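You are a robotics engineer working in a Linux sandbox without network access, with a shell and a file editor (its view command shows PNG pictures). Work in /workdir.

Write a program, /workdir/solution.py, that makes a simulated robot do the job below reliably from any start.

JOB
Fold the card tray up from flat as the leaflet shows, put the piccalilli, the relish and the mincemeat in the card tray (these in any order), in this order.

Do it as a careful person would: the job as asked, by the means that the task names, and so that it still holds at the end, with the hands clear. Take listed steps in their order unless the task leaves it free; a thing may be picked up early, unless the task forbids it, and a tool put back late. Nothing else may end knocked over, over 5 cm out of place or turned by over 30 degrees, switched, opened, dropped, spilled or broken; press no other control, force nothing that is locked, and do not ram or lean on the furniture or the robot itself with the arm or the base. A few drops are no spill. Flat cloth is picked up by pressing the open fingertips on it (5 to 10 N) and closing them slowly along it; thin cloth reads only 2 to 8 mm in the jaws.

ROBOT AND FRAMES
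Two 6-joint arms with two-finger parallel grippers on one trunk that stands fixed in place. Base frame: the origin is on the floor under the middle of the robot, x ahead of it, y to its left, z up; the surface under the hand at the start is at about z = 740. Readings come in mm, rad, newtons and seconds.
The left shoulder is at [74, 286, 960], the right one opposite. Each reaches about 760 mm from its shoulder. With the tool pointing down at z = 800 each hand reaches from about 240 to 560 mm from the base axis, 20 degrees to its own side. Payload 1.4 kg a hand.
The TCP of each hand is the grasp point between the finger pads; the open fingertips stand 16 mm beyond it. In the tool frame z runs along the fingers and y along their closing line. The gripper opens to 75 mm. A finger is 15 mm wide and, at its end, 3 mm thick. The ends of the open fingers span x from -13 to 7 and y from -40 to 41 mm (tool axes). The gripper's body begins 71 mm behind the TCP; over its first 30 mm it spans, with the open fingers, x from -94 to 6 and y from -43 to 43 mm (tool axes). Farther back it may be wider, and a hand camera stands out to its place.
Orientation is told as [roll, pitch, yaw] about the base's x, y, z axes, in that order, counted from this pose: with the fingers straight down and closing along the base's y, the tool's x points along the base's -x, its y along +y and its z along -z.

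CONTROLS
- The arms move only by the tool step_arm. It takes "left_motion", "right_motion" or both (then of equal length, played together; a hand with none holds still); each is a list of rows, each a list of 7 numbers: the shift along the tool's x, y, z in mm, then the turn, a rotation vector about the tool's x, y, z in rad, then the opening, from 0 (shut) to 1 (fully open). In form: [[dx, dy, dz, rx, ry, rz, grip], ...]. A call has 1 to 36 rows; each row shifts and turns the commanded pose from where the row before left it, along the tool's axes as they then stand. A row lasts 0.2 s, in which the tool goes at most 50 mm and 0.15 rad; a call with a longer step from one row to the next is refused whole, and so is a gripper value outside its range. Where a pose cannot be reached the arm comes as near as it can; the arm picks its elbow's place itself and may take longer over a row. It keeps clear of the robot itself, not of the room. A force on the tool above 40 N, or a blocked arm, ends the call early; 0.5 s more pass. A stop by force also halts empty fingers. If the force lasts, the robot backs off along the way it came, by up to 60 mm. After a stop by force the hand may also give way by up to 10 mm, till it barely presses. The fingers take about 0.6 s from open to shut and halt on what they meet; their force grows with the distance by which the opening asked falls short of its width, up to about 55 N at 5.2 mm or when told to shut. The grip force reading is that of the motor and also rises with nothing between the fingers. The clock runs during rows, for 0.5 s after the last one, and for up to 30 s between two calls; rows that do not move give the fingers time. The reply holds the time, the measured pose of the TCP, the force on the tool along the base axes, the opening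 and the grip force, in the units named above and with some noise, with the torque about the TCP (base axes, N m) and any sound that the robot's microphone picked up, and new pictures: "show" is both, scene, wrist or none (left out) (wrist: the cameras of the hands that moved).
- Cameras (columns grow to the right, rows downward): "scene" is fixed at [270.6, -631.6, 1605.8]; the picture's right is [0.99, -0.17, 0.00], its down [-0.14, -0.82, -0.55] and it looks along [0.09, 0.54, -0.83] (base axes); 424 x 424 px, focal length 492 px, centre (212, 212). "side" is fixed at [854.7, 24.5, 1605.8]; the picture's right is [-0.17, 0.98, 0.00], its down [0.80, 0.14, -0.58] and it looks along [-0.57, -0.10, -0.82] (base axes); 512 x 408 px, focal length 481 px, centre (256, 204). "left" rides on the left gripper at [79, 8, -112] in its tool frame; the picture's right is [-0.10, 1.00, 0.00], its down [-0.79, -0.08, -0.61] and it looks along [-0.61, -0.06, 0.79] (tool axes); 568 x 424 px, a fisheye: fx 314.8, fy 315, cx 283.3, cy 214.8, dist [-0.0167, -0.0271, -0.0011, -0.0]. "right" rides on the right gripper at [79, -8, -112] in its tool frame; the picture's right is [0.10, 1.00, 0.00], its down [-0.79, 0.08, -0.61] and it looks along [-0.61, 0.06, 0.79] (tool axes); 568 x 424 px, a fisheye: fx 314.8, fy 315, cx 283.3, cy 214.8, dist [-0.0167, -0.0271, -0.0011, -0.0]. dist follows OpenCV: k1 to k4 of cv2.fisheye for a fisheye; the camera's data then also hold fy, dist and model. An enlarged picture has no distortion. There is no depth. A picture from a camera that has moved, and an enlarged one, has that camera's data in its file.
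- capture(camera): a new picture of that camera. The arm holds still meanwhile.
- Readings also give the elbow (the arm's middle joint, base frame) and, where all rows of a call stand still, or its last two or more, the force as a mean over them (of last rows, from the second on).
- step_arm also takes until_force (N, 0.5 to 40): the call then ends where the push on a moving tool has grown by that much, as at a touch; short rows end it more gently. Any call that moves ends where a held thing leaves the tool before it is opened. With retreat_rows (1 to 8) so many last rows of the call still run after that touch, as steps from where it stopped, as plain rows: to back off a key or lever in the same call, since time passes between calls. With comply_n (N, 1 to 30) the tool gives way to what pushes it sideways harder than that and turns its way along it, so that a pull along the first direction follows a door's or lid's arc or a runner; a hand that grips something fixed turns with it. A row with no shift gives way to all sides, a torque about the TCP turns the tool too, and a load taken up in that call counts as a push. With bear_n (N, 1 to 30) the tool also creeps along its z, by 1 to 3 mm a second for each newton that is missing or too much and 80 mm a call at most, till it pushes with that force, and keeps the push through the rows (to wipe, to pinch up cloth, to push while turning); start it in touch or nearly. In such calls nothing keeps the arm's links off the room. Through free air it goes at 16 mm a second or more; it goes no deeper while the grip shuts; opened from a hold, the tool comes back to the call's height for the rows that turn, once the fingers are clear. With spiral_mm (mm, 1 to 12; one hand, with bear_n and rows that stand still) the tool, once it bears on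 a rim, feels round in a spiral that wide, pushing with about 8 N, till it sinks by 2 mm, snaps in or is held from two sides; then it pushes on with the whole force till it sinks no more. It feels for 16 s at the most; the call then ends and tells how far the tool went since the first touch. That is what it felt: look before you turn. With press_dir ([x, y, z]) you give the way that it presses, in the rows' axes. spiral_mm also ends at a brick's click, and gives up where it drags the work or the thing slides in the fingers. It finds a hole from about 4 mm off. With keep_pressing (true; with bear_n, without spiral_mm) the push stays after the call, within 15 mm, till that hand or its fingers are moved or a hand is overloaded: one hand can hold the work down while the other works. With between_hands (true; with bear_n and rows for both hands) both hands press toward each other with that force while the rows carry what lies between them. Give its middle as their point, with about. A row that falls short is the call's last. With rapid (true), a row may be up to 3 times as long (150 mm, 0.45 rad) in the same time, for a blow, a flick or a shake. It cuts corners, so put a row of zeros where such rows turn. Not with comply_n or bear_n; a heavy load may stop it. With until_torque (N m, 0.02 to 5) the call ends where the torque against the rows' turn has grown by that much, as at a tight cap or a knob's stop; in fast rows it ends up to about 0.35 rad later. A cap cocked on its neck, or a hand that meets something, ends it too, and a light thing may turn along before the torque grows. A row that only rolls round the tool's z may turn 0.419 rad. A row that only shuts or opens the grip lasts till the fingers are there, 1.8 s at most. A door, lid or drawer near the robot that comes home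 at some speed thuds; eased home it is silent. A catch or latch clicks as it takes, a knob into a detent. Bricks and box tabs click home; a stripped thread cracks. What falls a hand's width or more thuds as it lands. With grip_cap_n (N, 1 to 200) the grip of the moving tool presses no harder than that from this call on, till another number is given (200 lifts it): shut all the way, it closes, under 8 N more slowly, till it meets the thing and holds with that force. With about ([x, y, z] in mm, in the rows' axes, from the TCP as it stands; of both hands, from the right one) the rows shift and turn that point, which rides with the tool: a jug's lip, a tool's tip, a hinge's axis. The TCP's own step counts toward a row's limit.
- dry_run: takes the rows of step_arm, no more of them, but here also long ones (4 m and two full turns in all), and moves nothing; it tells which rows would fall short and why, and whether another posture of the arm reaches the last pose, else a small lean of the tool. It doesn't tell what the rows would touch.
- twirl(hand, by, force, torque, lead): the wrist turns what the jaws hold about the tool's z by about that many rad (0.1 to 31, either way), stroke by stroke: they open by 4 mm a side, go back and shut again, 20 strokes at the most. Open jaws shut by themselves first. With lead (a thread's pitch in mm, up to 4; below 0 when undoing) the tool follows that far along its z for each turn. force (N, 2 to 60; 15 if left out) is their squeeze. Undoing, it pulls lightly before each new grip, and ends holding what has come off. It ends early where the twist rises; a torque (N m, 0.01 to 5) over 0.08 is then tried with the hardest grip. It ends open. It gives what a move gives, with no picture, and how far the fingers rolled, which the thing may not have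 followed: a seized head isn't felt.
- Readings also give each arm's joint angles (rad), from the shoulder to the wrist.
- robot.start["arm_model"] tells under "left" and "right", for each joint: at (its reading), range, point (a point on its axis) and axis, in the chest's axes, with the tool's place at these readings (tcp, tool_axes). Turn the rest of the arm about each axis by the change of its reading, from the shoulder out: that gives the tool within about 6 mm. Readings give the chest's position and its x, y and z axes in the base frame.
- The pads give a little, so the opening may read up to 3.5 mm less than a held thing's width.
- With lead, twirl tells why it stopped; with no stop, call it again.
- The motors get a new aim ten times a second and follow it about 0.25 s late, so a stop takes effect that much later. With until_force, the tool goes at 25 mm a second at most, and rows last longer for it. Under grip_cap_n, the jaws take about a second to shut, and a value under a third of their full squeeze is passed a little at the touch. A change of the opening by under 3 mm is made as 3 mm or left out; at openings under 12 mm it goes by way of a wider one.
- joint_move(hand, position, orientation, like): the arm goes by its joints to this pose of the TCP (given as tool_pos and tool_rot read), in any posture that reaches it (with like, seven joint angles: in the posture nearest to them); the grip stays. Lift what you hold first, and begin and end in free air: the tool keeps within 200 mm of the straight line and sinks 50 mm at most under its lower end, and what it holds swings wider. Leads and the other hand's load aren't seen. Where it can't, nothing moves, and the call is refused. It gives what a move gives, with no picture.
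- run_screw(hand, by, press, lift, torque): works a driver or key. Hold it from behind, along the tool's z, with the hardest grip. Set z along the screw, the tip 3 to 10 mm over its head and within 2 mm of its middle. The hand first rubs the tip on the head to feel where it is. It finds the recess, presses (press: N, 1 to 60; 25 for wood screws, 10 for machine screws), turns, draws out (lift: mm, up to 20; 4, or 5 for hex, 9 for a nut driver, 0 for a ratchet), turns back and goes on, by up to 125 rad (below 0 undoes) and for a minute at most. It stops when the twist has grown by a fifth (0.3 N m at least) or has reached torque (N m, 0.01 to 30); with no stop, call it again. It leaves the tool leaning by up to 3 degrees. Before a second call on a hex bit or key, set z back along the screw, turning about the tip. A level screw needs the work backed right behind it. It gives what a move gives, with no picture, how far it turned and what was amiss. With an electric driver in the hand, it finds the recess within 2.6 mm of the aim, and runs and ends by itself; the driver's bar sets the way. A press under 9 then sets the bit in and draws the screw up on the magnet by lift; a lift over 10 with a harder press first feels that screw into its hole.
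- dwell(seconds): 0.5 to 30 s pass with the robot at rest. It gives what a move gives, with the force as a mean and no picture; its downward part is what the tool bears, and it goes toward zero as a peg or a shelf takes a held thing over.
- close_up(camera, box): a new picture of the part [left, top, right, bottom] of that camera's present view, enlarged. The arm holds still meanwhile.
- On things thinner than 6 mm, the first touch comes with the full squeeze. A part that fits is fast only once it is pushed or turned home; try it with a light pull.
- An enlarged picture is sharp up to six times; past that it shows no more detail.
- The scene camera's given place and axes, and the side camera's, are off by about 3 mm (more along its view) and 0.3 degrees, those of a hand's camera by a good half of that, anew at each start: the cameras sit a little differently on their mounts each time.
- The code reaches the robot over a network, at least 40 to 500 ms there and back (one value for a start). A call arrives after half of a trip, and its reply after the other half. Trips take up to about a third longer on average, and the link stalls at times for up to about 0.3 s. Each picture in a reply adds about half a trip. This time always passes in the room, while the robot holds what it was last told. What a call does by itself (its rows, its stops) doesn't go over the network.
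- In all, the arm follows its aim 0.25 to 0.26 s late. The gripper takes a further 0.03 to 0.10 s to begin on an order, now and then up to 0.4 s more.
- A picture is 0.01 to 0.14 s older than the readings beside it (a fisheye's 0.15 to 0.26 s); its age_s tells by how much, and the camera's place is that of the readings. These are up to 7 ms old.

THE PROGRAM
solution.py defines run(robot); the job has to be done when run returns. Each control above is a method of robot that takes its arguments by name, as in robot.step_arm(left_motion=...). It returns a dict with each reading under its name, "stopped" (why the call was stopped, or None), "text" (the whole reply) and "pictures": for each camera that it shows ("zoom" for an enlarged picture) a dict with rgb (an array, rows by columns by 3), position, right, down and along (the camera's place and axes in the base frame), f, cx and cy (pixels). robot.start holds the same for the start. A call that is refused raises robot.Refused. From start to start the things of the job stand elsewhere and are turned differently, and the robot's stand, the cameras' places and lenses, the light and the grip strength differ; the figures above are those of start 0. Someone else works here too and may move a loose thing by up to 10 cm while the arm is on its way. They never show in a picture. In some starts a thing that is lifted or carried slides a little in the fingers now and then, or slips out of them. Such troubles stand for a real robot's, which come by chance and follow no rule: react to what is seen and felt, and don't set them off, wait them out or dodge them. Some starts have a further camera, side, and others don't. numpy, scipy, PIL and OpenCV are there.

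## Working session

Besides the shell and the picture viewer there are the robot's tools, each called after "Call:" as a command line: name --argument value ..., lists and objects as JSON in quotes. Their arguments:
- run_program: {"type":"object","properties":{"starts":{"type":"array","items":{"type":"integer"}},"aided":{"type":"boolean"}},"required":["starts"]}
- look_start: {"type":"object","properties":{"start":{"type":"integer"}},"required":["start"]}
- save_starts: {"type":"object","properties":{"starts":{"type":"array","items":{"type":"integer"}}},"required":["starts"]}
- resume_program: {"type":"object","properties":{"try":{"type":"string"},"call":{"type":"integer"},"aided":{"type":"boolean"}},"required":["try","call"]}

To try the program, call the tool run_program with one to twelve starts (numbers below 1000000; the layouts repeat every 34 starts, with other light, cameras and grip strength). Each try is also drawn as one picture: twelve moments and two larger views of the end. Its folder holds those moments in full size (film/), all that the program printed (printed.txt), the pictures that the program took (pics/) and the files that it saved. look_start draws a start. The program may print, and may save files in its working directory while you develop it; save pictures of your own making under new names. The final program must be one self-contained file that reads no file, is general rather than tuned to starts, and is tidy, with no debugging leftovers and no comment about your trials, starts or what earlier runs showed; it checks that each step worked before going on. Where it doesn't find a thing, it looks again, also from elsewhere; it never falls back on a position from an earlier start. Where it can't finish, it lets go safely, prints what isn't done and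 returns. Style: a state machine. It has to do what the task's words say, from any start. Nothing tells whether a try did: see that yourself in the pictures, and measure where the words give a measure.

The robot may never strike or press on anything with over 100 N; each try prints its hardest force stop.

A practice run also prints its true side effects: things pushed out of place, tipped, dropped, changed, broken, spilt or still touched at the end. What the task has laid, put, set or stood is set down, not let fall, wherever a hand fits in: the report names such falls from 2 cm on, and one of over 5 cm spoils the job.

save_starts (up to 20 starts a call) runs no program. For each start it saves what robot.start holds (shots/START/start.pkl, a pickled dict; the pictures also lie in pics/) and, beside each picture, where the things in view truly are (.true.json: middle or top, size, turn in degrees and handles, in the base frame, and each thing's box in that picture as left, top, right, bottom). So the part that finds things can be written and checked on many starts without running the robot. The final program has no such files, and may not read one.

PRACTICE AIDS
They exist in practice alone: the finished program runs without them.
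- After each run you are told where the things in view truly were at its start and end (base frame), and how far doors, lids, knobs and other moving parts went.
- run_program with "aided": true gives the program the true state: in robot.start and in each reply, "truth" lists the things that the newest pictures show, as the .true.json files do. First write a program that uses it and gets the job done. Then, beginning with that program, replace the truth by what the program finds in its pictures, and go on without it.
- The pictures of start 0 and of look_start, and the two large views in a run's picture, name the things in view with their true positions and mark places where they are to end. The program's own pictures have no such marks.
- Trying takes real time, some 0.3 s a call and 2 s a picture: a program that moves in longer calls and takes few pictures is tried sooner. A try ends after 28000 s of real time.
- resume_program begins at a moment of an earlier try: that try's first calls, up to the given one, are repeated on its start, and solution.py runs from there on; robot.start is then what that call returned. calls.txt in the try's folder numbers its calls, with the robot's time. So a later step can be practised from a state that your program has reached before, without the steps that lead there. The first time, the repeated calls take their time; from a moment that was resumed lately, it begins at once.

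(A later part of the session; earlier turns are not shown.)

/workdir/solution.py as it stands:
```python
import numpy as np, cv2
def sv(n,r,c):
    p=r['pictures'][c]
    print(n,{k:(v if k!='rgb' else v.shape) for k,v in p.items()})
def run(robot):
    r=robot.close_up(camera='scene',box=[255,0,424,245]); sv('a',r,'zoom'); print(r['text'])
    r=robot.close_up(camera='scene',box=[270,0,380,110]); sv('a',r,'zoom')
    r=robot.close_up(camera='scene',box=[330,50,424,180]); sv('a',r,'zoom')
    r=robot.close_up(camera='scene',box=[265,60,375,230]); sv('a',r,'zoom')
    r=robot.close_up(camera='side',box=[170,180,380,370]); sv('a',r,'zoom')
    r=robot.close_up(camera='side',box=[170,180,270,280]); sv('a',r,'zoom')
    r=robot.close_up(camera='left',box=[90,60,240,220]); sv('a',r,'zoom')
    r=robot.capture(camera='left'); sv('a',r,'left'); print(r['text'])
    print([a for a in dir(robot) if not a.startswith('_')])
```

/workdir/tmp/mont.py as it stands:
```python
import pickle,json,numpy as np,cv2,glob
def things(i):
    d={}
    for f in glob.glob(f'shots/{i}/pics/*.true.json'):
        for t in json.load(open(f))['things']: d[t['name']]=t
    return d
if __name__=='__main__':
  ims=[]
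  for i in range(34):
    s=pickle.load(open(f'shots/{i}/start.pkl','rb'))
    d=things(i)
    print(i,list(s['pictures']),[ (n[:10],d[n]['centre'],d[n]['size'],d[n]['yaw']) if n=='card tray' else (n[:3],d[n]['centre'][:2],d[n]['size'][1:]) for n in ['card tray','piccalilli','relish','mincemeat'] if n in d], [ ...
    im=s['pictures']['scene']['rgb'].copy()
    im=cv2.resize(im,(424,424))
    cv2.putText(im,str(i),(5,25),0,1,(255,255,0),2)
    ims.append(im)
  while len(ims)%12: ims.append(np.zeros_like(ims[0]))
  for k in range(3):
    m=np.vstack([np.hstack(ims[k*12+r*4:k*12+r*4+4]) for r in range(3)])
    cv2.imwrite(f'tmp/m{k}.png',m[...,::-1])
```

Call:
run_program --starts '[0]'

```text
start 0: the program ran to its end; ended at 1 s after 8 calls; force stops 0; side effects: none; picture: runs/003_start0/film.png
truly, at the start (base frame, mm): card tray middle [395.0, -37.0, 741.0], turned -125.0 degrees; piccalilli middle [326.0, 249.0, 775.0], turned -35.0 degrees; card tray inside top [399.0, -39.0, 743.0], turned -125.0 degrees; relish middle [576.0, -337.0, 775.0], turned -11.0 degrees; mincemeat middle [370.0, -399.0, 775.0], turned 15.0 degrees; card tray front wall middle [329.0, 9.0, 741.0], turned to -0.0 degrees (shut 90.0, open 0.0); card tray right front ear middle [254.0, -102.0, 741.0], turned to 0.0 degrees (shut 90.0, open 0.0); card tray left front ear middle [407.0, 118.0, 741.0], turned to -0.0 degrees (shut 90.0, open 0.0); card tray right outer wall middle [317.0, -150.0, 741.0], turned to 0.0 degrees (shut 90.0, open 0.0); card tray left outer wall middle [474.0, 76.0, 741.0], turned to 0.0 degrees (shut 90.0, open 0.0); card tray right wall top middle [301.0, -173.0, 741.0], turned to -0.0 degrees (shut 90.0, open 0.0); card tray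 left wall top middle [489.0, 98.0, 741.0], turned to -0.0 degrees (shut 90.0, open 0.0); card tray back wall middle [462.0, -83.0, 741.0], turned to -0.0 degrees (shut 90.0, open 0.0); card tray right inner wall middle [286.0, -195.0, 741.0], turned to -0.0 degrees (shut 90.0, open 0.0); card tray left inner wall middle [505.0, 120.0, 741.0], turned to -0.0 degrees (shut 90.0, open 0.0); card tray right back ear middle [384.0, -193.0, 741.0], turned to -0.0 degrees (shut 90.0, open 0.0)
truly, at the end (base frame, mm): card tray middle [395.0, -37.0, 741.0], turned -125.0 degrees; piccalilli middle [326.0, 249.0, 775.0], turned -35.0 degrees; card tray inside top [399.0, -39.0, 743.0], turned -125.0 degrees; relish middle [576.0, -337.0, 775.0], turned -11.0 degrees; mincemeat middle [370.0, -399.0, 775.0], turned 15.0 degrees; card tray front wall middle [329.0, 9.0, 741.0], turned to -0.0 degrees (shut 90.0, open 0.0); card tray right front ear middle [254.0, -102.0, 741.0], turned to 0.0 degrees (shut 90.0, open 0.0); card tray left front ear middle [407.0, 118.0, 741.0], turned to -0.0 degrees (shut 90.0, open 0.0); card tray right outer wall middle [317.0, -150.0, 741.0], turned to 0.0 degrees (shut 90.0, open 0.0); card tray left outer wall middle [474.0, 76.0, 741.0], turned to 0.0 degrees (shut 90.0, open 0.0); card tray right wall top middle [301.0, -173.0, 741.0], turned to -0.0 degrees (shut 90.0, open 0.0); card tray left wall top middle [489.0, 98.0, 741.0], turned to -0.0 degrees (shut 90.0, open 0.0); card tray back wall middle [462.0, -83.0, 741.0], turned to -0.0 degrees (shut 90.0, open 0.0); card tray right inner wall middle [286.0, -195.0, 741.0], turned to -0.0 degrees (shut 90.0, open 0.0); card tray left inner wall middle [505.0, 120.0, 741.0],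 turned to -0.0 degrees (shut 90.0, open 0.0); card tray right back ear middle [384.0, -193.0, 741.0], turned to -0.0 degrees (shut 90.0, open 0.0)
truly, parts that move: card tray front wall turns from 90 (shut) to 0 (open) degrees: -0 at the start, -0 to -0 on the way, -0 at the end; card tray right front ear turns from 90 (shut) to 0 (open) degrees: 0 at the start, 0 to 0 on the way, 0 at the end; card tray left front ear turns from 90 (shut) to 0 (open) degrees: -0 at the start, -0 to -0 on the way, -0 at the end; card tray right outer wall turns from 90 (shut) to 0 (open) degrees: 0 at the start, 0 to 0 on the way, 0 at the end; card tray left outer wall turns from 90 (shut) to 0 (open) degrees: 0 at the start, 0 to 0 on the way, 0 at the end; card tray right wall top turns from 90 (shut) to 0 (open) degrees: -0 at the start, -0 to -0 on the way, -0 at the end; card tray left wall top turns from 90 (shut) to 0 (open) degrees: -0 at the start, -0 to -0 on the way, -0 at the end; card tray back wall turns from 90 (shut) to 0 (open) degrees: -0 at the start, -0 to -0 on the way, -0 at the end
a {'position': array([ 270.6, -631.6, 1605.8]), 'right': array([ 0.9861, -0.1663,  0.    ]), 'down': array([-0.1388, -0.823 , -0.5508]), 'along': array([ 0.0916,  0.5431, -0.8347]), 'f': 852.1, 'cx': 57.1, 'cy': 366.9, 'age_s': 0.09, 'rgb': (424, 424, 3)}
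1.73 times; it has an f, cx and cy of its own
a {'position': array([ 270.6, -631.6, 1605.8]), 'right': array([ 0.9861, -0.1663,  0.    ]), 'down': array([-0.1388, -0.823 , -0.5508]), 'along': array([ 0.0916,  0.5431, -0.8347]), 'f': 1897.8, 'cx': -223.6, 'cy': 817.2, 'age_s': 0.056, 'rgb': (424, 424, 3)}
a {'position': array([ 270.6, -631.6, 1605.8]), 'right': array([ 0.9861, -0.1663,  0.    ]), 'down': array([-0.1388, -0.823 , -0.5508]), 'along': array([ 0.0916,  0.5431, -0.8347]), 'f': 1605.8, 'cx': -267.4, 'cy': 528.4, 'age_s': 0.079, 'rgb': (424, 424, 3)}
a {'position': array([ 270.6, -631.6, 1605.8]), 'right': array([ 0.9861, -0.1663,  0.    ]), 'down': array([-0.1388, -0.823 , -0.5508]), 'along': array([ 0.0916,  0.5431, -0.8347]), 'f': 1228.0, 'cx': -57.4, 'cy': 379.1, 'age_s': 0.045, 'rgb': (424, 424, 3)}
a {'position': array([ 854.7,   24.5, 1605.8]), 'right': array([-0.1749,  0.9846,  0.    ]), 'down': array([ 0.8043,  0.1429, -0.5767]), 'along': array([-0.5678, -0.1009, -0.8169]), 'f': 1032.7, 'cx': 215.2, 'cy': 51.5, 'age_s': 0.085, 'rgb': (408, 512, 3)}
a {'position': array([ 854.7,   24.5, 1605.8]), 'right': array([-0.1749,  0.9846,  0.    ]), 'down': array([ 0.8043,  0.1429, -0.5767]), 'along': array([-0.5678, -0.1009, -0.8169]), 'f': 1962.1, 'cx': 402.9, 'cy': 97.9, 'age_s': 0.051, 'rgb': (408, 512, 3)}
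a {'position': array([ 190.8,   54.4, 1111. ]), 'right': array([ 0.1011,  0.9949, -0.0086]), 'down': array([ 0.7871, -0.0748,  0.6123]), 'along': array([ 0.6085, -0.0687, -0.7906]), 'f': 844.2, 'cx': 684.7, 'cy': 549.7, 'age_s': 0.166, 'rgb': (568, 568, 3)}
a {'position': array([ 190.8,   54.4, 1111. ]), 'right': array([ 0.1011,  0.9949, -0.0086]), 'down': array([ 0.7871, -0.0748,  0.6123]), 'along': array([ 0.6085, -0.0687, -0.7906]), 'f': 314.8, 'cx': 283.3, 'cy': 214.8, 'fy': 315.0, 'dist': array([-0.0167, -0.0271, -0.0011, -0.    ]), 'model': 'fisheye', 'age_s': 0.165, 'rgb': (424, 568, 3)}
taken
['Refused', 'start']
```

```bash
cd /workdir; ls -R runs/003_start0; cat runs/003_start0/calls.txt; cat > tmp/tile.py <<'E'
import sys,cv2,numpy as np
def tile(files,out,cols=3,h=500):
    ims=[]
    for f in files:
        im=cv2.imread(f) if isinstance(f,str) else f
        s=h/im.shape[0]
        im=cv2.resize(im,None,fx=s,fy=s,interpolation=cv2.INTER_CUBIC if s>1 else cv2.INTER_AREA)
        if isinstance(f,str): cv2.putText(im,f.split('/')[-1][:-4],(3,14),0,0.5,(0,255,255),1)
        ims.append(im)
    w=max(i.shape[1] for i in ims); h=max(i.shape[0] for i in ims)
    ims=[cv2.copyMakeBorder(i,0,h-i.shape[0],0,w-i.shape[1],0) for i in ims]
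    while len(ims)%cols: ims.append(np.zeros_like(ims[0]))
    cv2.imwrite(out,np.vstack([np.hstack(ims[r:r+cols]) for r in range(0,len(ims),cols)]))
if __name__=='__main__':
    tile(sys.argv[4:],sys.argv[1],int(sys.argv[2]),int(sys.argv[3]))
E
python3 tmp/tile.py tmp/a.png 3 560 $(ls runs/003_start0/pics/*zoom*.png | tail -6)
```

```text
runs/003_start0:
calls.txt
film
film.png
pics
printed.txt
solution.py

runs/003_start0/film:
00_0s.png
01_0s.png
02_0s.png
03_0s.png
04_0s.png
05_0s.png
06_1s.png
07_1s.png
08_1s.png
09_1s.png
10_1s.png
11_1s.png

runs/003_start0/pics:
000_left.json
000_left.png
000_right.json
000_right.png
000_scene.json
000_scene.png
000_side.json
000_side.png
001_zoom.json
001_zoom.png
002_zoom.json
002_zoom.png
003_zoom.json
003_zoom.png
004_zoom.json
004_zoom.png
005_zoom.json
005_zoom.png
006_zoom.json
006_zoom.png
007_zoom.json
007_zoom.png
008_left.json
008_left.png
1 0.1 s close_up
2 0.2 s close_up
3 0.3 s close_up
4 0.4 s close_up
5 0.5 s close_up
6 0.6 s close_up
7 0.7 s close_up
8 0.8 s capture
```

View /workdir/tmp/a.png

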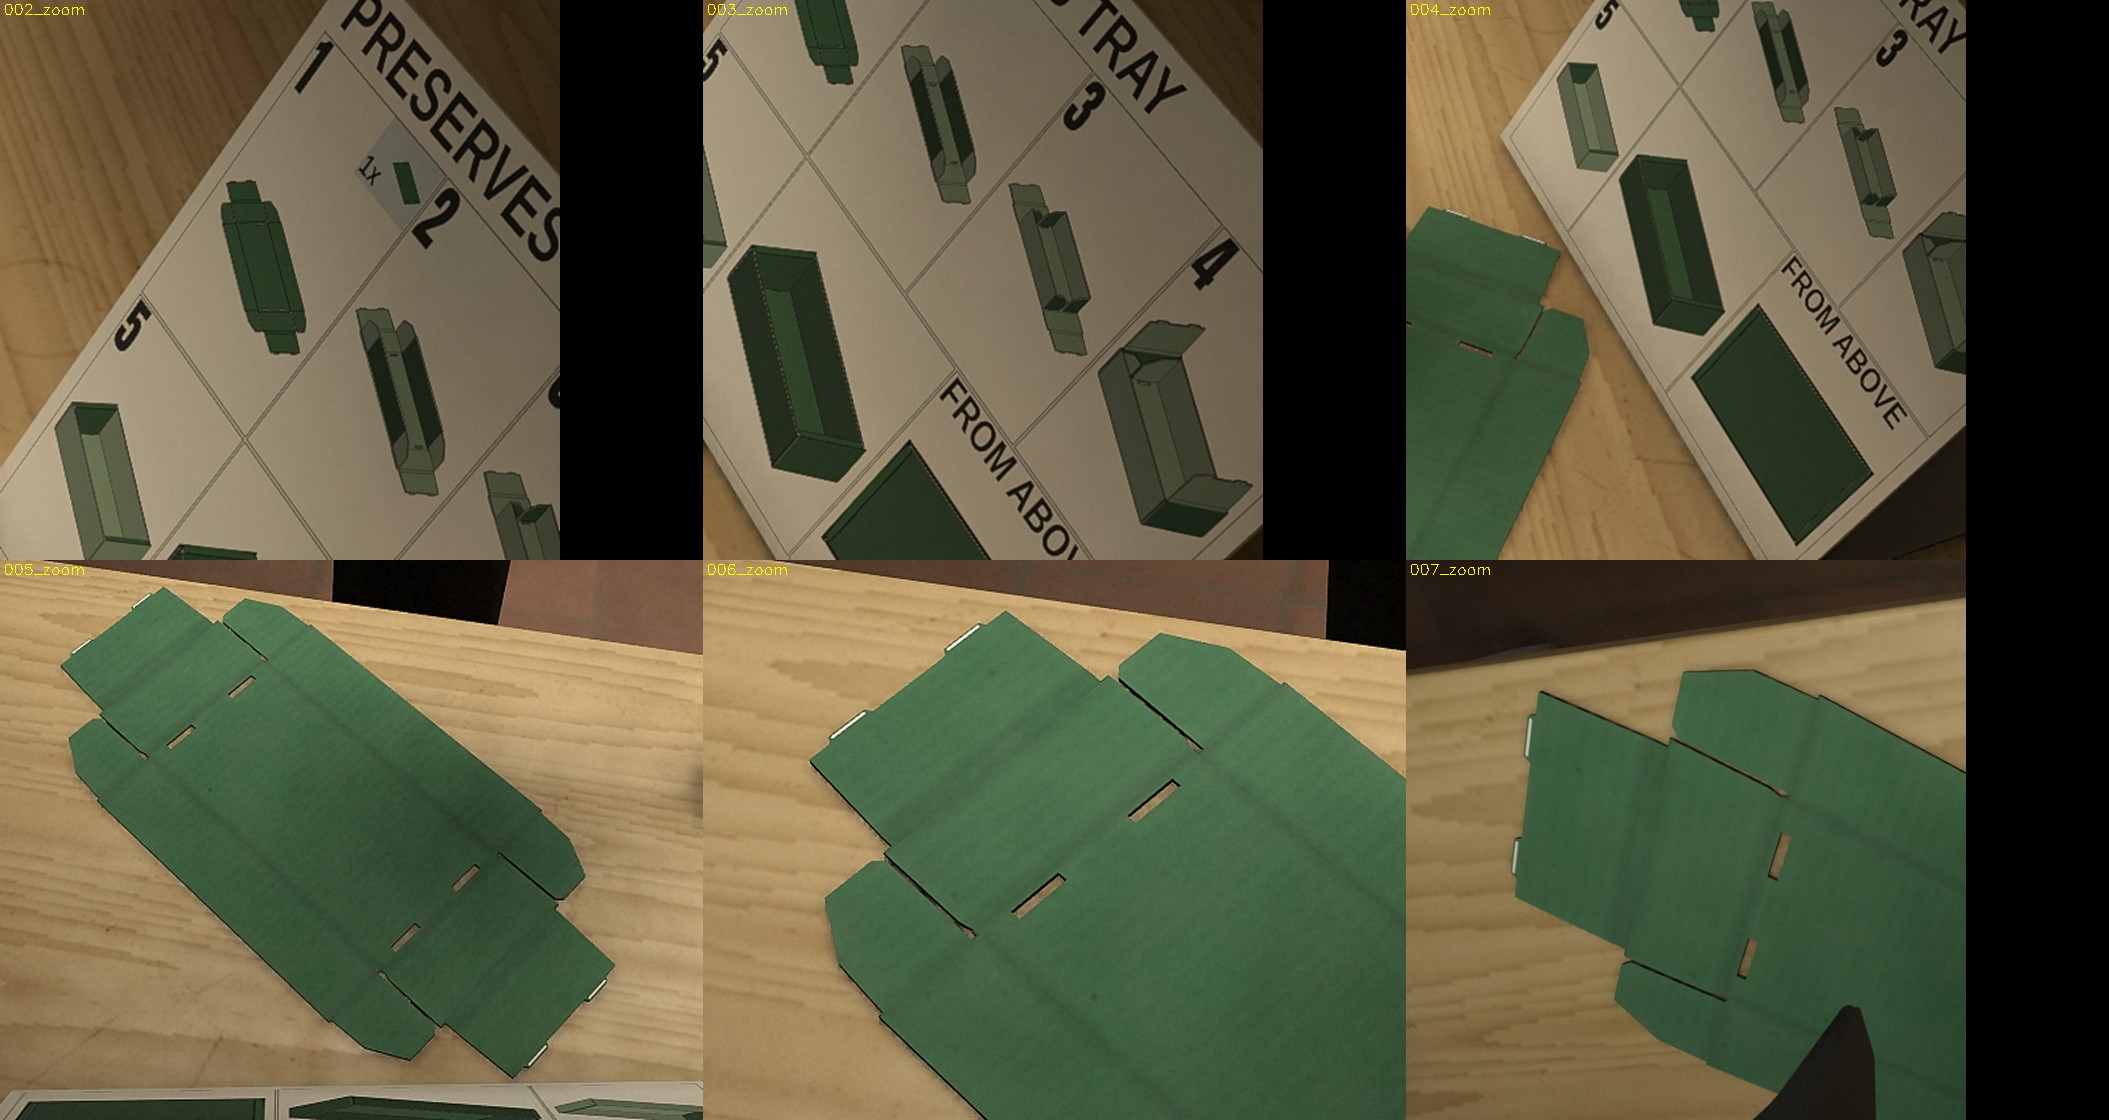

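```bash
cd /workdir; cat > tmp/geo.py <<'E'
import sys; sys.path.insert(0,'tmp')
from mont import things
import numpy as np, collections, json, cv2
acc=collections.defaultdict(list)
for i in range(34):
    d=things(i)
    c=np.array(d['card tray']['centre'])
    # yaw from pivots
    try:
        u=np.array(d['card tray right inner wall']['centre'])-np.array(d['card tray left inner wall']['centre'])
    except KeyError: continue
    u/=np.linalg.norm(u); v=np.cross([0,0,1],u)
    for n,t in d.items():
        for k in ('centre','pivot','top'):
            if k in t and n.startswith('card'):
                p=np.array(t[k])-c
                acc[n,k].append([p@u,p@v,p[2]])
        if 'handles' in t:
            p=np.array(t['handles'][0])-c; acc[n,'h'].append([p@u,p@v,p[2]])
for k,v in sorted(acc.items()): print(k,np.round(np.mean(v,0),1),np.round(np.std(v,0),1),len(v))
def proj(P,c):
    q=(P-np.array(c['position']))@np.array([c['right'],c['down'],c['along']]).T
    return np.stack([c['cx']+c['f']*q[...,0]/q[...,2],c['cy']+c['f']*q[...,1]/q[...,2]],-1)
c=json.load(open('runs/003_start0/pics/006_zoom.json')); im=cv2.imread('runs/003_start0/pics/006_zoom.png')
a=np.radians(-125); u=np.array([np.cos(a),np.sin(a),0]); v=np.cross([0,0,1],u)
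S=6
U,V=np.meshgrid(np.arange(70,240,1/S),np.arange(-115,115,1/S),indexing='ij')
P=np.array([395,-37,742.5])+U[...,None]*u+V[...,None]*v
m=proj(P,c).astype(np.float32)
o=cv2.remap(im,m[...,0],m[...,1],cv2.INTER_CUBIC)
for x in range(70,240,10): cv2.line(o,(0,(x-70)*S),(25,(x-70)*S),(255,255,255)); cv2.putText(o,str(x),(26,(x-70)*S+4),0,.4,(255,255,255))
for y in range(-110,115,10): cv2.line(o,((y+115)*S,0),((y+115)*S,25),(255,255,255)); cv2.putText(o,str(y),((y+115)*S-10,36),0,.4,(255,255,255))
cv2.imwrite('tmp/a.png',o)
E
python3 tmp/geo.py
```

```text
('card tray', 'centre') [0. 0. 0.] [0. 0. 0.] 29
('card tray back wall', 'centre') [-0.  80.7  0. ] [0.5 0.4 0. ] 28
('card tray back wall', 'pivot') [-0.1 56.5  0. ] [0.3 0.4 0. ] 28
('card tray front wall', 'centre') [ -0.1 -80.7   0. ] [0.3 0.4 0. ] 26
('card tray front wall', 'pivot') [  0.  -56.5   0. ] [0.4 0.4 0. ] 26
('card tray inside', 'top') [-0.1  4.   2. ] [0.4 0.3 0. ] 29
('card tray left back ear', 'centre') [-134.3   79.3    0. ] [0.5 0.4 0. ] 22
('card tray left back ear', 'h') [-154.5   75.3    0. ] [0.4 0.4 0. ] 22
('card tray left back ear', 'pivot') [-109.9   81.2    0. ] [0.4 0.4 0. ] 22
('card tray left front ear', 'centre') [-134.4  -79.1    0. ] [0.4 0.5 0. ] 26
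('card tray left front ear', 'h') [-154.4  -75.2    0. ] [0.4 0.5 0. ] 26
('card tray left front ear', 'pivot') [-109.9  -81.2    0. ] [0.4 0.4 0. ] 26
('card tray left inner wall', 'centre') [-191.6    0.     0. ] [0.4 0.4 0. ] 29
('card tray left inner wall', 'h') [-207.5    0.     0. ] [0.5 0.4 0. ] 29
('card tray left inner wall', 'pivot') [-168.2    0.     0. ] [0.3 0.4 0. ] 29
('card tray left outer wall', 'centre') [-1.375e+02  1.000e-01  0.000e+00] [0.4 0.5 0. ] 29
('card tray left outer wall', 'pivot') [-1.133e+02  1.000e-01  0.000e+00] [0.3 0.4 0. ] 29
('card tray left wall top', 'centre') [-164.9   -0.     0. ] [0.4 0.5 0. ] 29
('card tray left wall top', 'pivot') [-161.2    0.     0. ] [0.3 0.5 0. ] 29
('card tray right back ear', 'centre') [134.4  79.3   0. ] [0.4 0.5 0. ] 19
('card tray right back ear', 'h') [154.4  75.    0. ] [0.4 0.4 0. ] 19
('card tray right back ear', 'pivot') [110.   81.3   0. ] [0.4 0.6 0. ] 19
('card tray right front ear', 'centre') [134.5 -79.4   0. ] [0.4 0.4 0. ] 24
('card tray right front ear', 'h') [154.4 -75.3   0. ] [0.4 0.5 0. ] 24
('card tray right front ear', 'pivot') [109.8 -81.3   0. ] [0.4 0.3 0. ] 24
('card tray right inner wall', 'centre') [191.7   0.    0. ] [0.4 0.4 0. ] 29
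('card tray right inner wall', 'h') [ 2.074e+02 -1.000e-01  0.000e+00] [0.3 0.5 0. ] 29
('card tray right inner wall', 'pivot') [168.   0.   0.] [0.4 0.5 0. ] 29
('card tray right outer wall', 'centre') [ 1.375e+02 -1.000e-01  0.000e+00] [0.4 0.4 0. ] 29
('card tray right outer wall', 'pivot') [ 1.133e+02 -1.000e-01  0.000e+00] [0.3 0.5 0. ] 29
('card tray right wall top', 'centre') [ 1.648e+02 -1.000e-01  0.000e+00] [0.4 0.4 0. ] 29
('card tray right wall top', 'pivot') [ 1.613e+02 -1.000e-01  0.000e+00] [0.4 0.4 0. ] 29
```

View /workdir/tmp/a.png

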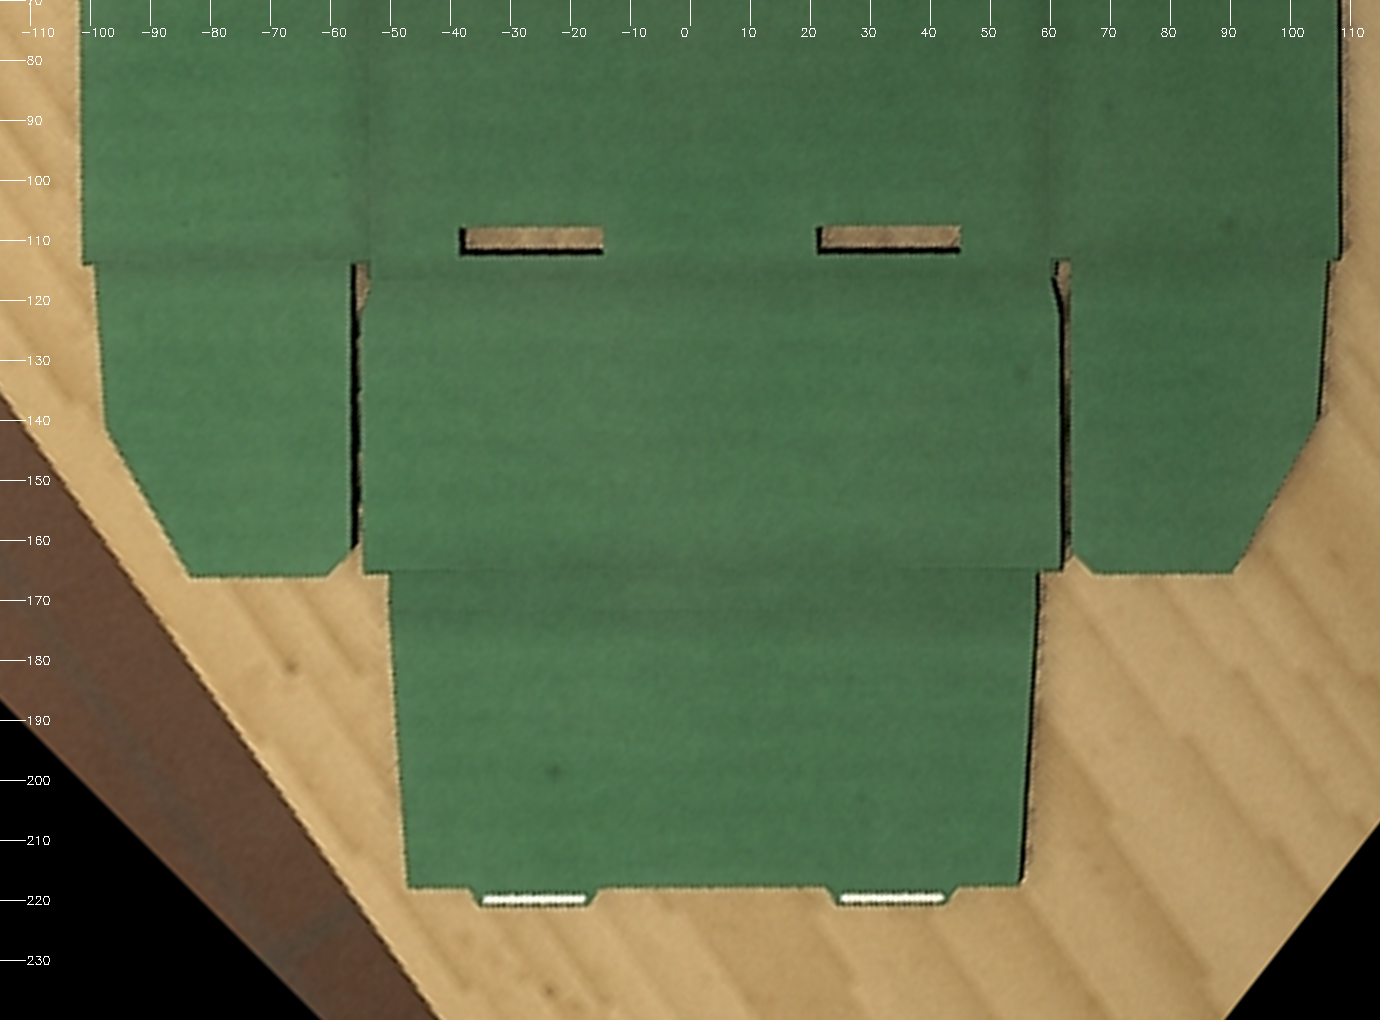

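```bash
cd /workdir
cat > tmp/kin.py <<'E'
import pickle,numpy as np
from scipy.spatial.transform import Rotation as Rot
np.set_printoptions(precision=2,suppress=True,linewidth=150)
for i in (0,1,5,12,20):
    s=pickle.load(open(f'shots/{i}/start.pkl','rb'))
    print(i,s['chest position'],s['left_tool_pos'],s['right_tool_pos'],s['left_tool_rot'])
    for h in ('left','right'):
        m=s['arm_model'][h]
        P=np.array(m['point']);A=np.array(m['axis']);q=np.array(m['at'])
        # zero config
        tgt=np.array([0,0,0,0,0,np.pi/2,0])
        R=np.eye(3);t=np.zeros(3);Ps=[];As=[]
        for j in range(7):
            Ps.append(R@P[j]+t);As.append(R@A[j])
            if j==2: continue
            r=Rot.from_rotvec(A[j]*(tgt[j]-q[j])).as_matrix()
            t=R@(P[j]-r@P[j])+t;R=R@r
        if i<2:
            print(h);print(np.hstack([Ps,As]));print(R@m['tcp']+t);print(R@np.array(m['tool_axes']).T)
    print({c:(p['rgb'].shape,p['f'],p['position']) for c,p in s['pictures'].items()})
E
python3 tmp/kin.py
```

```text
0 [-0.0, -0.1, 959.9] [269.3, 45.0, 998.9] [217.9, -507.4, 984.2] [-0.007, 0.0, -0.004]
left
[[ 60.   300.   -40.9    0.     0.    -1.  ]
 [ 80.01 299.95   0.    -0.     1.     0.  ]
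 [ 80.01 299.95   0.     0.     0.     0.  ]
 [ 79.96 299.95 263.96  -0.     1.     0.  ]
 [ 19.93 299.95 508.93  -0.     1.    -0.  ]
 [-19.56 299.98 582.94  -1.    -0.     0.  ]
 [ 19.87 299.95 618.23  -0.    -0.    -1.  ]]
[ 63.82 300.   749.25]
[[ 1. -0.  0.]
 [ 0.  1.  0.]
 [-0. -0.  1.]]
right
[[  60.   -300.    -40.9     0.      0.      1.  ]
 [  80.01 -300.      0.      0.      1.      0.  ]
 [  80.01 -300.      0.      0.      0.      0.  ]
 [  79.98 -299.96  264.      0.      1.      0.  ]
 [  19.93 -299.97  508.99    0.      1.      0.  ]
 [ -19.61 -299.95  582.98    1.     -0.      0.  ]
 [  19.95 -299.98  618.29   -0.      0.      1.  ]]
[  63.86 -300.    749.33]
[[ 1.  0. -0.]
 [-0.  1.  0.]
 [ 0. -0.  1.]]
{'scene': ((424, 424, 3), 492.4, array([ 270.6, -631.6, 1605.8])), 'right': ((424, 568, 3), 314.8, array([ 140.1, -514.9, 1096.8])), 'left': ((424, 568, 3), 314.8, array([ 190.8,   54.4, 1111. ])), 'side': ((408, 512, 3), 480.9, array([ 854.7,   24.5, 1605.8]))}
1 [-0.2, -0.1, 960.1] [313.3, 115.9, 952.9] [298.0, -150.5, 999.0] [-0.008, 0.0, -0.003]
left
[[ 60.   300.   -40.9    0.     0.    -1.  ]
 [ 79.98 299.97   0.    -0.     1.     0.  ]
 [ 79.98 299.97   0.     0.     0.     0.  ]
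 [ 79.98 299.99 263.95  -0.     1.    -0.  ]
 [ 19.9  299.94 508.98  -0.     1.     0.  ]
 [-19.55 299.99 582.95  -1.    -0.    -0.  ]
 [ 19.91 300.   618.28  -0.     0.    -1.  ]]
[ 63.93 299.99 749.28]
[[ 1. -0.  0.]
 [ 0.  1. -0.]
 [ 0.  0.  1.]]
right
[[  60.   -300.    -40.9     0.      0.      1.  ]
 [  80.04 -299.96   -0.      0.      1.      0.  ]
 [  80.04 -299.96   -0.      0.      0.      0.  ]
 [  80.03 -300.    263.99    0.      1.     -0.  ]
 [  20.08 -300.    508.97    0.      1.      0.  ]
 [ -19.35 -300.    582.95    1.     -0.     -0.  ]
 [  20.13 -299.99  618.27    0.      0.      1.  ]]
[  64.07 -299.93  749.26]
[[ 1.  0.  0.]
 [-0.  1.  0.]
 [-0. -0.  1.]]
{'scene': ((424, 424, 3), 426.3, array([ 279.2, -721.1, 1341. ])), 'right': ((424, 568, 3), 314.8, array([ 219.3, -157.6, 1111.5])), 'left': ((424, 568, 3), 314.8, array([ 233.4,  124.7, 1064.8])), 'side': ((408, 512, 3), 464.2, array([ 907.2,  395.7, 1562.9]))}
5 [0.1, 0.2, 959.9] [318.0, 106.1, 952.9] [313.6, -544.7, 953.4] [0.002, -0.007, -0.005]
{'scene': ((424, 424, 3), 530.8, array([ 433.3, -722.7, 1602.3])), 'right': ((424, 568, 3), 314.8, array([ 232.7, -550.6, 1065.9])), 'left': ((424, 568, 3), 314.8, array([ 238.7,  113.2, 1064.3])), 'side': ((408, 512, 3), 459.2, array([ 503.5,  615.6, 1485.6]))}
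12 [0.1, -0.2, 959.9] [268.5, 38.8, 953.4] [314.4, -238.9, 975.4] [0.002, 0.007, -0.007]
{'scene': ((424, 424, 3), 582.5, array([   7.2, -814.4, 1816.6])), 'right': ((424, 568, 3), 314.8, array([ 235.8, -245.4, 1087.9])), 'left': ((424, 568, 3), 314.8, array([ 189.6,   46.8, 1065.8])), 'side': ((408, 512, 3), 467.7, array([ 687.1,  466.1, 1561.5]))}
20 [0.1, 0.0, 959.9] [344.0, 197.5, 952.8] [324.3, -80.8, 953.2] [0.007, -0.005, -0.003]
{'scene': ((424, 424, 3), 582.5, array([ 896.2, -622.4, 1801.6])), 'right': ((424, 568, 3), 314.8, array([ 246.5,  -89. , 1065.2])), 'left': ((424, 568, 3), 314.8, array([ 264. ,  205.1, 1064.5])), 'side': ((408, 512, 3), 456.7, array([ 193.4,  638.6, 1550.3]))}
```

```bash
cd /workdir; mkdir -p dev; cat > dev/lib.py <<'E'
import numpy as np, cv2, pickle
from scipy.spatial.transform import Rotation as Rot
np.set_printoptions(precision=1,suppress=True,linewidth=170)
R0=np.diag([-1.,1.,-1.])
def rv(v): return Rot.from_rotvec(np.array(v,float)).as_matrix()
def rx(d): return rv([np.radians(d),0,0])
def ry(d): return rv([0,np.radians(d),0])
def rz(d): return rv([0,0,np.radians(d)])
def logr(R): return Rot.from_matrix(R).as_rotvec()
def pose(r,h): return np.array(r[h+'_tool_pos'],float),Rot.from_euler('xyz',r[h+'_tool_rot']).as_matrix()@R0
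class B:
    def __init__(s,robot):
        s.robot=robot; s.r=robot.start; s.cmd={h:pose(s.r,h) for h in('left','right')}
        s.g={h:min(1,s.r[h+'_width']/75) for h in s.cmd}; s.log=[]; s.truth={}
        s.note(s.r)
    def note(s,r):
        if 'left_tool_pos' in r: s.r=r
        t=r.get('truth')
        if t:
            for x in (t['things'] if isinstance(t,dict) else t): s.truth[x['name']]=x
    def rows(s,h,ways,step=30,astep=0.12):
        p,R=s.cmd[h]; g=s.g[h]; out=[]
        for w in ways:
            P,Q=np.array(w[0],float),w[1]; G=w[2] if len(w)>2 and w[2] is not None else g
            a=logr(R.T@Q); n=int(max(1,np.ceil(np.linalg.norm(P-p)/step),np.ceil(np.linalg.norm(a)/astep)))
            if len(w)>3: n=max(n,w[3])
            d=(P-p)/n
            for k in range(n):
                out.append([*(R.T@d),*(a/n),g+(G-g)*(k+1)/n]); R=R@rv(a/n)
            p,R,g=P,Q,G
        return [[float(x) for x in r] for r in out],(p,R),g
    def go(s,left=None,right=None,step=30,tag='',**kw):
        rows={};end={}
        for h,w in(('left',left),('right',right)):
            if w: rows[h],e,g=s.rows(h,w,step); end[h]=(e,g)
        n=max(map(len,rows.values()))
        for h in rows: rows[h]+=[[0,0,0,0,0,0,end[h][1]]]*(n-len(rows[h]))
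        for i in range(0,n,36):
            k=dict(kw)
            if i+36<n: k.pop('show',None)
            r=s.robot.step_arm(**{h+'_motion':v[i:i+36] for h,v in rows.items()},**k); s.note(r)
            if r['stopped']: break
        for h in rows:
            s.cmd[h],s.g[h]=end[h]
            p,R=pose(r,h)
            print(tag,h[0],'t',r['t'],'p',p,'e',p-s.cmd[h][0],'ea',np.degrees(logr(R@s.cmd[h][1].T)),'F',r[h+'_wrist_force'],'w',r[h+'_width'],r[h+'_grip_force'],r['stopped'] or '')
            if r['stopped']: s.cmd[h]=(p,R)
        if 'sound' in r['text'] or 'click' in r['text']: print('  SOUND',[l for l in r['text'].split('\n') if 'sound' in l or 'click' in l])
        return r
    def angles(s):
        return {''.join(w[0] for w in n.split()[2:]):round(t['now']) for n,t in s.truth.items() if 'now' in t}
E
cat > dev/e1.py <<'E'
def run(robot):
    b=B(robot)
    print(robot.start.keys()); print(str(robot.start['truth'])[:300])
    r=b.go(left=[([360,120,850],R0,1)],show='both'); print(r['text']); print(r.keys())
    for i in range(3): b.go(left=[([360,120,850],R0,1)])
    b.go(left=[([360,120,800],R0,1)],show='wrist')
    b.go(left=[([360,120,850],R0,1)])
    b.go(left=[([400,120,850],R0,1)])
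    b.go(left=[([360,120,850],R0,1)])
    b.go(left=[([360,160,850],R0,1)])
    b.go(left=[([360,120,850],R0,1)])
    b.go(left=[([360,120,852],R0,1)])
    b.go(left=[([360,120,854],R0,1)])
    b.go(left=[([360,120,856],R0,1)])
    b.go(left=[([360,120,858],R0,1)])
    b.go(left=[([360,120,790],R0,0)],show='wrist')
    r=b.go(left=[([360,120,730],R0,0)],until_force=4,step=4,show='both'); print(r['text'])
    b.go(left=[(b.cmd['left'][0],R0,0)])
    for i in range(4):
        b.go(left=[(b.cmd['left'][0]-[0,0,3],R0,0)])
    b.go(left=[(b.cmd['left'][0]+[0,0,50],R0,0)])
    robot.close_up(camera='left',box=[180,100,400,320])
    b.go(left=[([360,120,850],R0,0.5)],show='wrist')
E
cat dev/lib.py dev/e1.py > solution.py
```

```text
(no output)
```

Call:
run_program --starts '[19]' --aided true

```text
start 19: the program ran to its end; ended at 30 s after 24 calls; force stops 0; side effects: none; picture: runs/004_start19/film.png
truly, at the start (base frame, mm): card tray middle [361.0, 47.0, 741.0], turned -97.0 degrees; piccalilli middle [249.0, 272.0, 775.0], turned -60.0 degrees; card tray inside top [365.0, 47.0, 743.0], turned -97.0 degrees; relish middle [277.0, -186.0, 775.0], turned 92.0 degrees; mincemeat middle [601.0, -155.0, 775.0], turned 21.0 degrees; card tray left front ear middle [299.0, 191.0, 741.0], turned to -0.0 degrees (shut 90.0, open 0.0); card tray front wall middle [281.0, 58.0, 741.0], turned to -0.0 degrees (shut 90.0, open 0.0); card tray left outer wall middle [378.0, 184.0, 741.0], turned to 0.0 degrees (shut 90.0, open 0.0); card tray left wall top middle [382.0, 211.0, 741.0], turned to -0.0 degrees (shut 90.0, open 0.0); card tray left inner wall middle [385.0, 238.0, 741.0], turned to -0.0 degrees (shut 90.0, open 0.0); card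 tray right wall top middle [339.0, -116.0, 741.0], turned to -0.0 degrees (shut 90.0, open 0.0); card tray right inner wall middle [336.0, -143.0, 741.0], turned to -0.0 degrees (shut 90.0, open 0.0); card tray right outer wall middle [343.0, -89.0, 741.0], turned to 0.0 degrees (shut 90.0, open 0.0); card tray left back ear middle [457.0, 171.0, 741.0], turned to 0.0 degrees (shut 90.0, open 0.0); card tray right front ear middle [265.0, -76.0, 741.0], turned to 0.0 degrees (shut 90.0, open 0.0); card tray back wall middle [441.0, 37.0, 741.0], turned to -0.0 degrees (shut 90.0, open 0.0)
truly, at the end (base frame, mm): card tray middle [361.0, 47.0, 741.0], turned -97.0 degrees; piccalilli middle [249.0, 272.0, 775.0], turned -60.0 degrees; card tray inside top [365.0, 47.0, 743.0], turned -97.0 degrees; relish middle [277.0, -186.0, 775.0], turned 92.0 degrees; mincemeat middle [601.0, -155.0, 775.0], turned 21.0 degrees; card tray left outer wall middle [378.0, 184.0, 741.0], turned to 0.0 degrees (shut 90.0, open 0.0); card tray left wall top middle [382.0, 211.0, 741.0], turned to -0.0 degrees (shut 90.0, open 0.0); card tray left front ear middle [299.0, 191.0, 741.0], turned to -0.0 degrees (shut 90.0, open 0.0); card tray front wall middle [281.0, 58.0, 741.0], turned to -0.0 degrees (shut 90.0, open 0.0); card tray left back ear middle [457.0, 171.0, 741.0], turned to 0.0 degrees (shut 90.0, open 0.0); card tray back wall middle [441.0, 37.0, 741.0], turned to -0.0 degrees (shut 90.0, open 0.0); card tray left inner wall middle [385.0, 238.0, 741.0], turned to -0.0 degrees (shut 90.0, open 0.0); card tray right outer wall middle [343.0, -89.0, 741.0], turned to 0.0 degrees (shut 90.0, open 0.0); leaflet middle [611.0, 130.0, 873.0], turned -75.0 degrees; card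 tray right front ear middle [265.0, -76.0, 741.0], turned to 0.0 degrees (shut 90.0, open 0.0); card tray right back ear middle [422.0, -96.0, 741.0], turned to -0.0 degrees (shut 90.0, open 0.0)
truly, parts that move: card tray left front ear turns from 90 (shut) to 0 (open) degrees: -0 at the start, -0 to -0 on the way, -0 at the end; card tray front wall turns from 90 (shut) to 0 (open) degrees: -0 at the start, -0 to -0 on the way, -0 at the end; card tray left outer wall turns from 90 (shut) to 0 (open) degrees: 0 at the start, 0 to 0 on the way, 0 at the end; card tray left wall top turns from 90 (shut) to 0 (open) degrees: -0 at the start, -0 to -0 on the way, -0 at the end; card tray left inner wall turns from 90 (shut) to 0 (open) degrees: -0 at the start, -0 to -0 on the way, -0 at the end; card tray right wall top turns from 90 (shut) to 0 (open) degrees: -0 at the start, -0 to -0 on the way, -0 at the end; card tray right inner wall turns from 90 (shut) to 0 (open) degrees: -0 at the start, -0 to -0 on the way, -0 at the end; card tray right outer wall turns from 90 (shut) to 0 (open) degrees: 0 at the start, 0 to 0 on the way, 0 at the end
.2 p [359.8 120.8 850.3] e [-0.2  0.8  0.3] ea [-0.3 -0.1 -0.3] F [-4.7, 2.5, -0.1] w 75.0 0.0 
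 l t 14.3 p [360.8 120.6 852.6] e [0.8 0.6 0.6] ea [-0.3 -0.1 -0.3] F [-4.3, 3.7, -1.5] w 75.0 0.0 
 l t 15.4 p [359.8 120.5 853.2] e [-0.2  0.5 -0.8] ea [-0.2  0.1 -0.3] F [-2.4, 1.1, -1.8] w 75.0 0.0 
 l t 16.5 p [360.4 120.1 855.6] e [ 0.4  0.1 -0.4] ea [-0.2  0.1 -0.3] F [-1.8, 0.6, -1.8] w 75.0 0.0 
 l t 17.6 p [359.7 120.1 856.6] e [-0.3  0.1 -1.4] ea [-0.2  0.2 -0.2] F [1.1, -0.6, -3.5] w 75.0 0.1 
 l t 19.2 p [358.3 121.2 792.1] e [-1.7  1.2  2.1] ea [-0.3  0.   0. ] F [-0.5, -0.3, 1.2] w 0.0 43.4 
 l t 20.6 p [358.2 121.5 789.8] e [-1.8  1.5 59.8] ea [-0.2  0.2  0. ] F [2.0, -0.6, -0.2] w 0.0 43.4 stopped in row 2 (left hand): the force on the tool changed by as much as was asked; the commanded pose now lies on the row's line, as far along as the tool got
t: 20.6
left_tool_pos: [358.2, 121.5, 789.8]
left_tool_rot: [-0.003, 0.003, 0.0]
left_wrist_force: [2.0, -0.6, -0.2]
left_wrist_torque: [-0.02, 0.0, 0.04]
left_width: 0.0
left_grip_force: 43.4
left_joint angles: [0.478, 0.641, 0.0, 1.768, 0.735, 1.566, 0.478]
left_elbow: [218.1, 218.0, 1171.9]
right_tool_pos: [313.0, -120.2, 997.6]
right_tool_rot: [0.0, -0.005, 0.005]
right_wrist_force: [0.0, -0.6, 0.5]
right_wrist_torque: [0.0, 0.02, -0.02]
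right_width: 75.0
right_grip_force: 0.1
right_joint angles: [0.546, 0.288, 0.0, 1.424, 1.424, 1.573, 0.541]
right_elbow: [141.0, -251.0, 1212.9]
left joints allow a turn about the tool's z of: [2.618, -1.571]
chest position: [0.1, -0.1, 960.0]
chest axes: [[1.0, 0.0, 0.0], [0.0, 1.0, 0.0], [0.0, 0.0, 1.0]]
stopped in row 2 (left hand): the force on the tool changed by as much as was asked; the commanded pose now lies on the row's line, as far along as the tool got
 l t 22.1 p [360.4 120.3 790.8] e [ 2.2 -1.2  1. ] ea [-0.  -0.2 -0.1] F [-2.5, 1.1, 0.5] w 0.0 43.6 
 l t 23.2 p [359.8 120.2 789.2] e [ 1.6 -1.3  2.4] ea [-0.  -0.2 -0.2] F [-0.3, -0.3, 1.8] w 0.0 43.3 
 l t 24.3 p [358.5 120.6 785.6] e [ 0.3 -0.9  1.8] ea [-0.  -0.1 -0.2] F [1.9, -0.2, 0.8] w 0.0 43.1 
 l t 25.4 p [359.2 120.8 782.8] e [ 1.  -0.7  2. ] ea [-0.  -0.1 -0.2] F [0.7, 0.2, 2.6] w 0.0 42.5 
 l t 26.5 p [359.7 120.5 780. ] e [ 1.5 -1.   2.2] ea [-0.  -0.2 -0.1] F [0.3, 0.1, 2.2] w 0.0 43.2 
 l t 27.8 p [359.1 120.2 826.2] e [ 0.9 -1.3 -1.6] ea [ 0.1  0.1 -0.2] F [0.2, 0.3, -2.8] w 0.0 42.9 
 l t 29.5 p [361.8 120.  848. ] e [ 1.8  0.  -2. ] ea [ 0.2  0.2 -0. ] F [2.6, -0.7, -3.4] w 38.1 0.1
```

```bash
cd /workdir; head -c 2600 runs/004_start19/printed.txt | cut -c1-330 | grep -v '^right\|^chest'; grep '^ l' runs/004_start19/printed.txt | head -10; ls runs/004_start19/pics/*.png;  python3 tmp/tile.py tmp/a.png 3 424 $(ls runs/004_start19/pics/*.png | tail -10 | grep -v side| grep -v right)
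```

```text
dict_keys(['stopped', 'text', 't', 'left_tool_pos', 'left_tool_rot', 'left_wrist_force', 'left_wrist_torque', 'left_width', 'left_grip_force', 'left_joint angles', 'left_elbow', 'right_tool_pos', 'right_tool_rot', 'right_wrist_force', 'right_wrist_torque', 'right_width', 'right_grip_force', 'right_joint angles', 'right_elbow', '
[{'name': 'card tray', 'centre': [361.0, 47.0, 741.0], 'size': [226.0, 113.0, 3.0], 'yaw': -97.0, 'tilt': 0, 'foot_top_z': [740.0, 743.0]}, {'name': 'piccalilli', 'centre': [249.0, 272.0, 775.0], 'size': [52.0, 52.0, 70.0], 'yaw': -60.0, 'tilt': 0, 'foot_top_z': [740.0, 810.0]}, {'name': 'card tray 
 l t 1.6 p [358.4 118.9 852.3] e [-1.6 -1.1  2.3] ea [-0.2  0.2  0.2] F [-5.4, 2.5, 0.2] w 75.0 0.0 
t: 1.6
left_tool_pos: [358.4, 118.9, 852.3]
left_tool_rot: [-0.003, 0.003, 0.004]
left_wrist_force: [-5.4, 2.5, 0.2]
left_wrist_torque: [0.0, 0.04, -0.03]
left_width: 75.0
left_grip_force: 0.0
left_joint angles: [0.483, 0.532, 0.0, 1.665, 0.946, 1.566, 0.487]
left_elbow: [195.9, 228.1, 1187.0]
left joints allow a turn about the tool's z of: [2.618, -1.571]
dict_keys(['stopped', 'text', 't', 'left_tool_pos', 'left_tool_rot', 'left_wrist_force', 'left_wrist_torque', 'left_width', 'left_grip_force', 'left_joint angles', 'left_elbow', 'right_tool_pos', 'right_tool_rot', 'right_wrist_force', 'right_wrist_torque', 'right_width', 'right_grip_force', 'right_joint angles', 'right_elbow', "
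 l t 3.1 p [358.5 118.9 852.3] e [-1.5 -1.1  2.3] ea [-0.2  0.2  0.2] F [-3.8, 2.0, -0.2] w 75.0 0.1 
 l t 4.2 p [358.8 119.4 852.3] e [-1.2 -0.6  2.3] ea [-0.2  0.1  0.2] F [-0.3, -0.1, 0.6] w 75.0 0.0 
 l t 5.3 p [358.8 119.4 852.2] e [-1.2 -0.6  2.2] ea [-0.2  0.1  0.2] F [-0.4, -1.1, 1.1] w 75.0 0.0 
 l t 6.6 p [360.1 119.5 802.6] e [ 0.1 -0.5  2.6] ea [-0.3 -0.   0.2] F [-0.3, -0.6, 1.5] w 75.0 0.0 
 l t 8.1 p [359.1 121.6 849.6] e [-0.9  1.6 -0.4] ea [-0.2  0.2  0.2] F [-0.5, -0.2, -4.1] w 75.0 0.1 
 l t 9.4 p [400.5 121.8 851.5] e [0.5 1.8 1.5] ea [-0.3 -0.1  0.2] F [-6.7, 3.8, -0.9] w 75.0 0.1 
 l t 
 l t 1.6 p [358.4 118.9 852.3] e [-1.6 -1.1  2.3] ea [-0.2  0.2  0.2] F [-5.4, 2.5, 0.2] w 75.0 0.0 
 l t 3.1 p [358.5 118.9 852.3] e [-1.5 -1.1  2.3] ea [-0.2  0.2  0.2] F [-3.8, 2.0, -0.2] w 75.0 0.1 
 l t 4.2 p [358.8 119.4 852.3] e [-1.2 -0.6  2.3] ea [-0.2  0.1  0.2] F [-0.3, -0.1, 0.6] w 75.0 0.0 
 l t 5.3 p [358.8 119.4 852.2] e [-1.2 -0.6  2.2] ea [-0.2  0.1  0.2] F [-0.4, -1.1, 1.1] w 75.0 0.0 
 l t 6.6 p [360.1 119.5 802.6] e [ 0.1 -0.5  2.6] ea [-0.3 -0.   0.2] F [-0.3, -0.6, 1.5] w 75.0 0.0 
 l t 8.1 p [359.1 121.6 849.6] e [-0.9  1.6 -0.4] ea [-0.2  0.2  0.2] F [-0.5, -0.2, -4.1] w 75.0 0.1 
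 l t 9.4 p [400.5 121.8 851.5] e [0.5 1.8 1.5] ea [-0.3 -0.1  0.2] F [-6.7, 3.8, -0.9] w 75.0 0.1 
 l t 10.7 p [361.  122.7 851.2] e [1.  2.7 1.2] ea [-0.1  0.3 -0.2] F [6.7, -2.2, -0.9] w 75.0 0.0 
 l t 11.9 p [358.5 161.1 850.5] e [-1.5  1.1  0.5] ea [-0.1  0.3  0.2] F [5.6, -3.1, -0.3] w 75.0 0.0 
 l t 13.2 p [359.8 120.8 850.3] e [-0.2  0.8  0.3] ea [-0.3 -0.1 -0.3] F [-4.7, 2.5, -0.1] w 75.0 0.0 
runs/004_start19/pics/000_left.png
runs/004_start19/pics/000_right.png
runs/004_start19/pics/000_scene.png
runs/004_start19/pics/000_side.png
runs/004_start19/pics/001_left.png
runs/004_start19/pics/001_scene.png
runs/004_start19/pics/005_left.png
runs/004_start19/pics/017_left.png
runs/004_start19/pics/019_left.png
runs/004_start19/pics/019_scene.png
runs/004_start19/pics/027_zoom.png
runs/004_start19/pics/028_left.png
```

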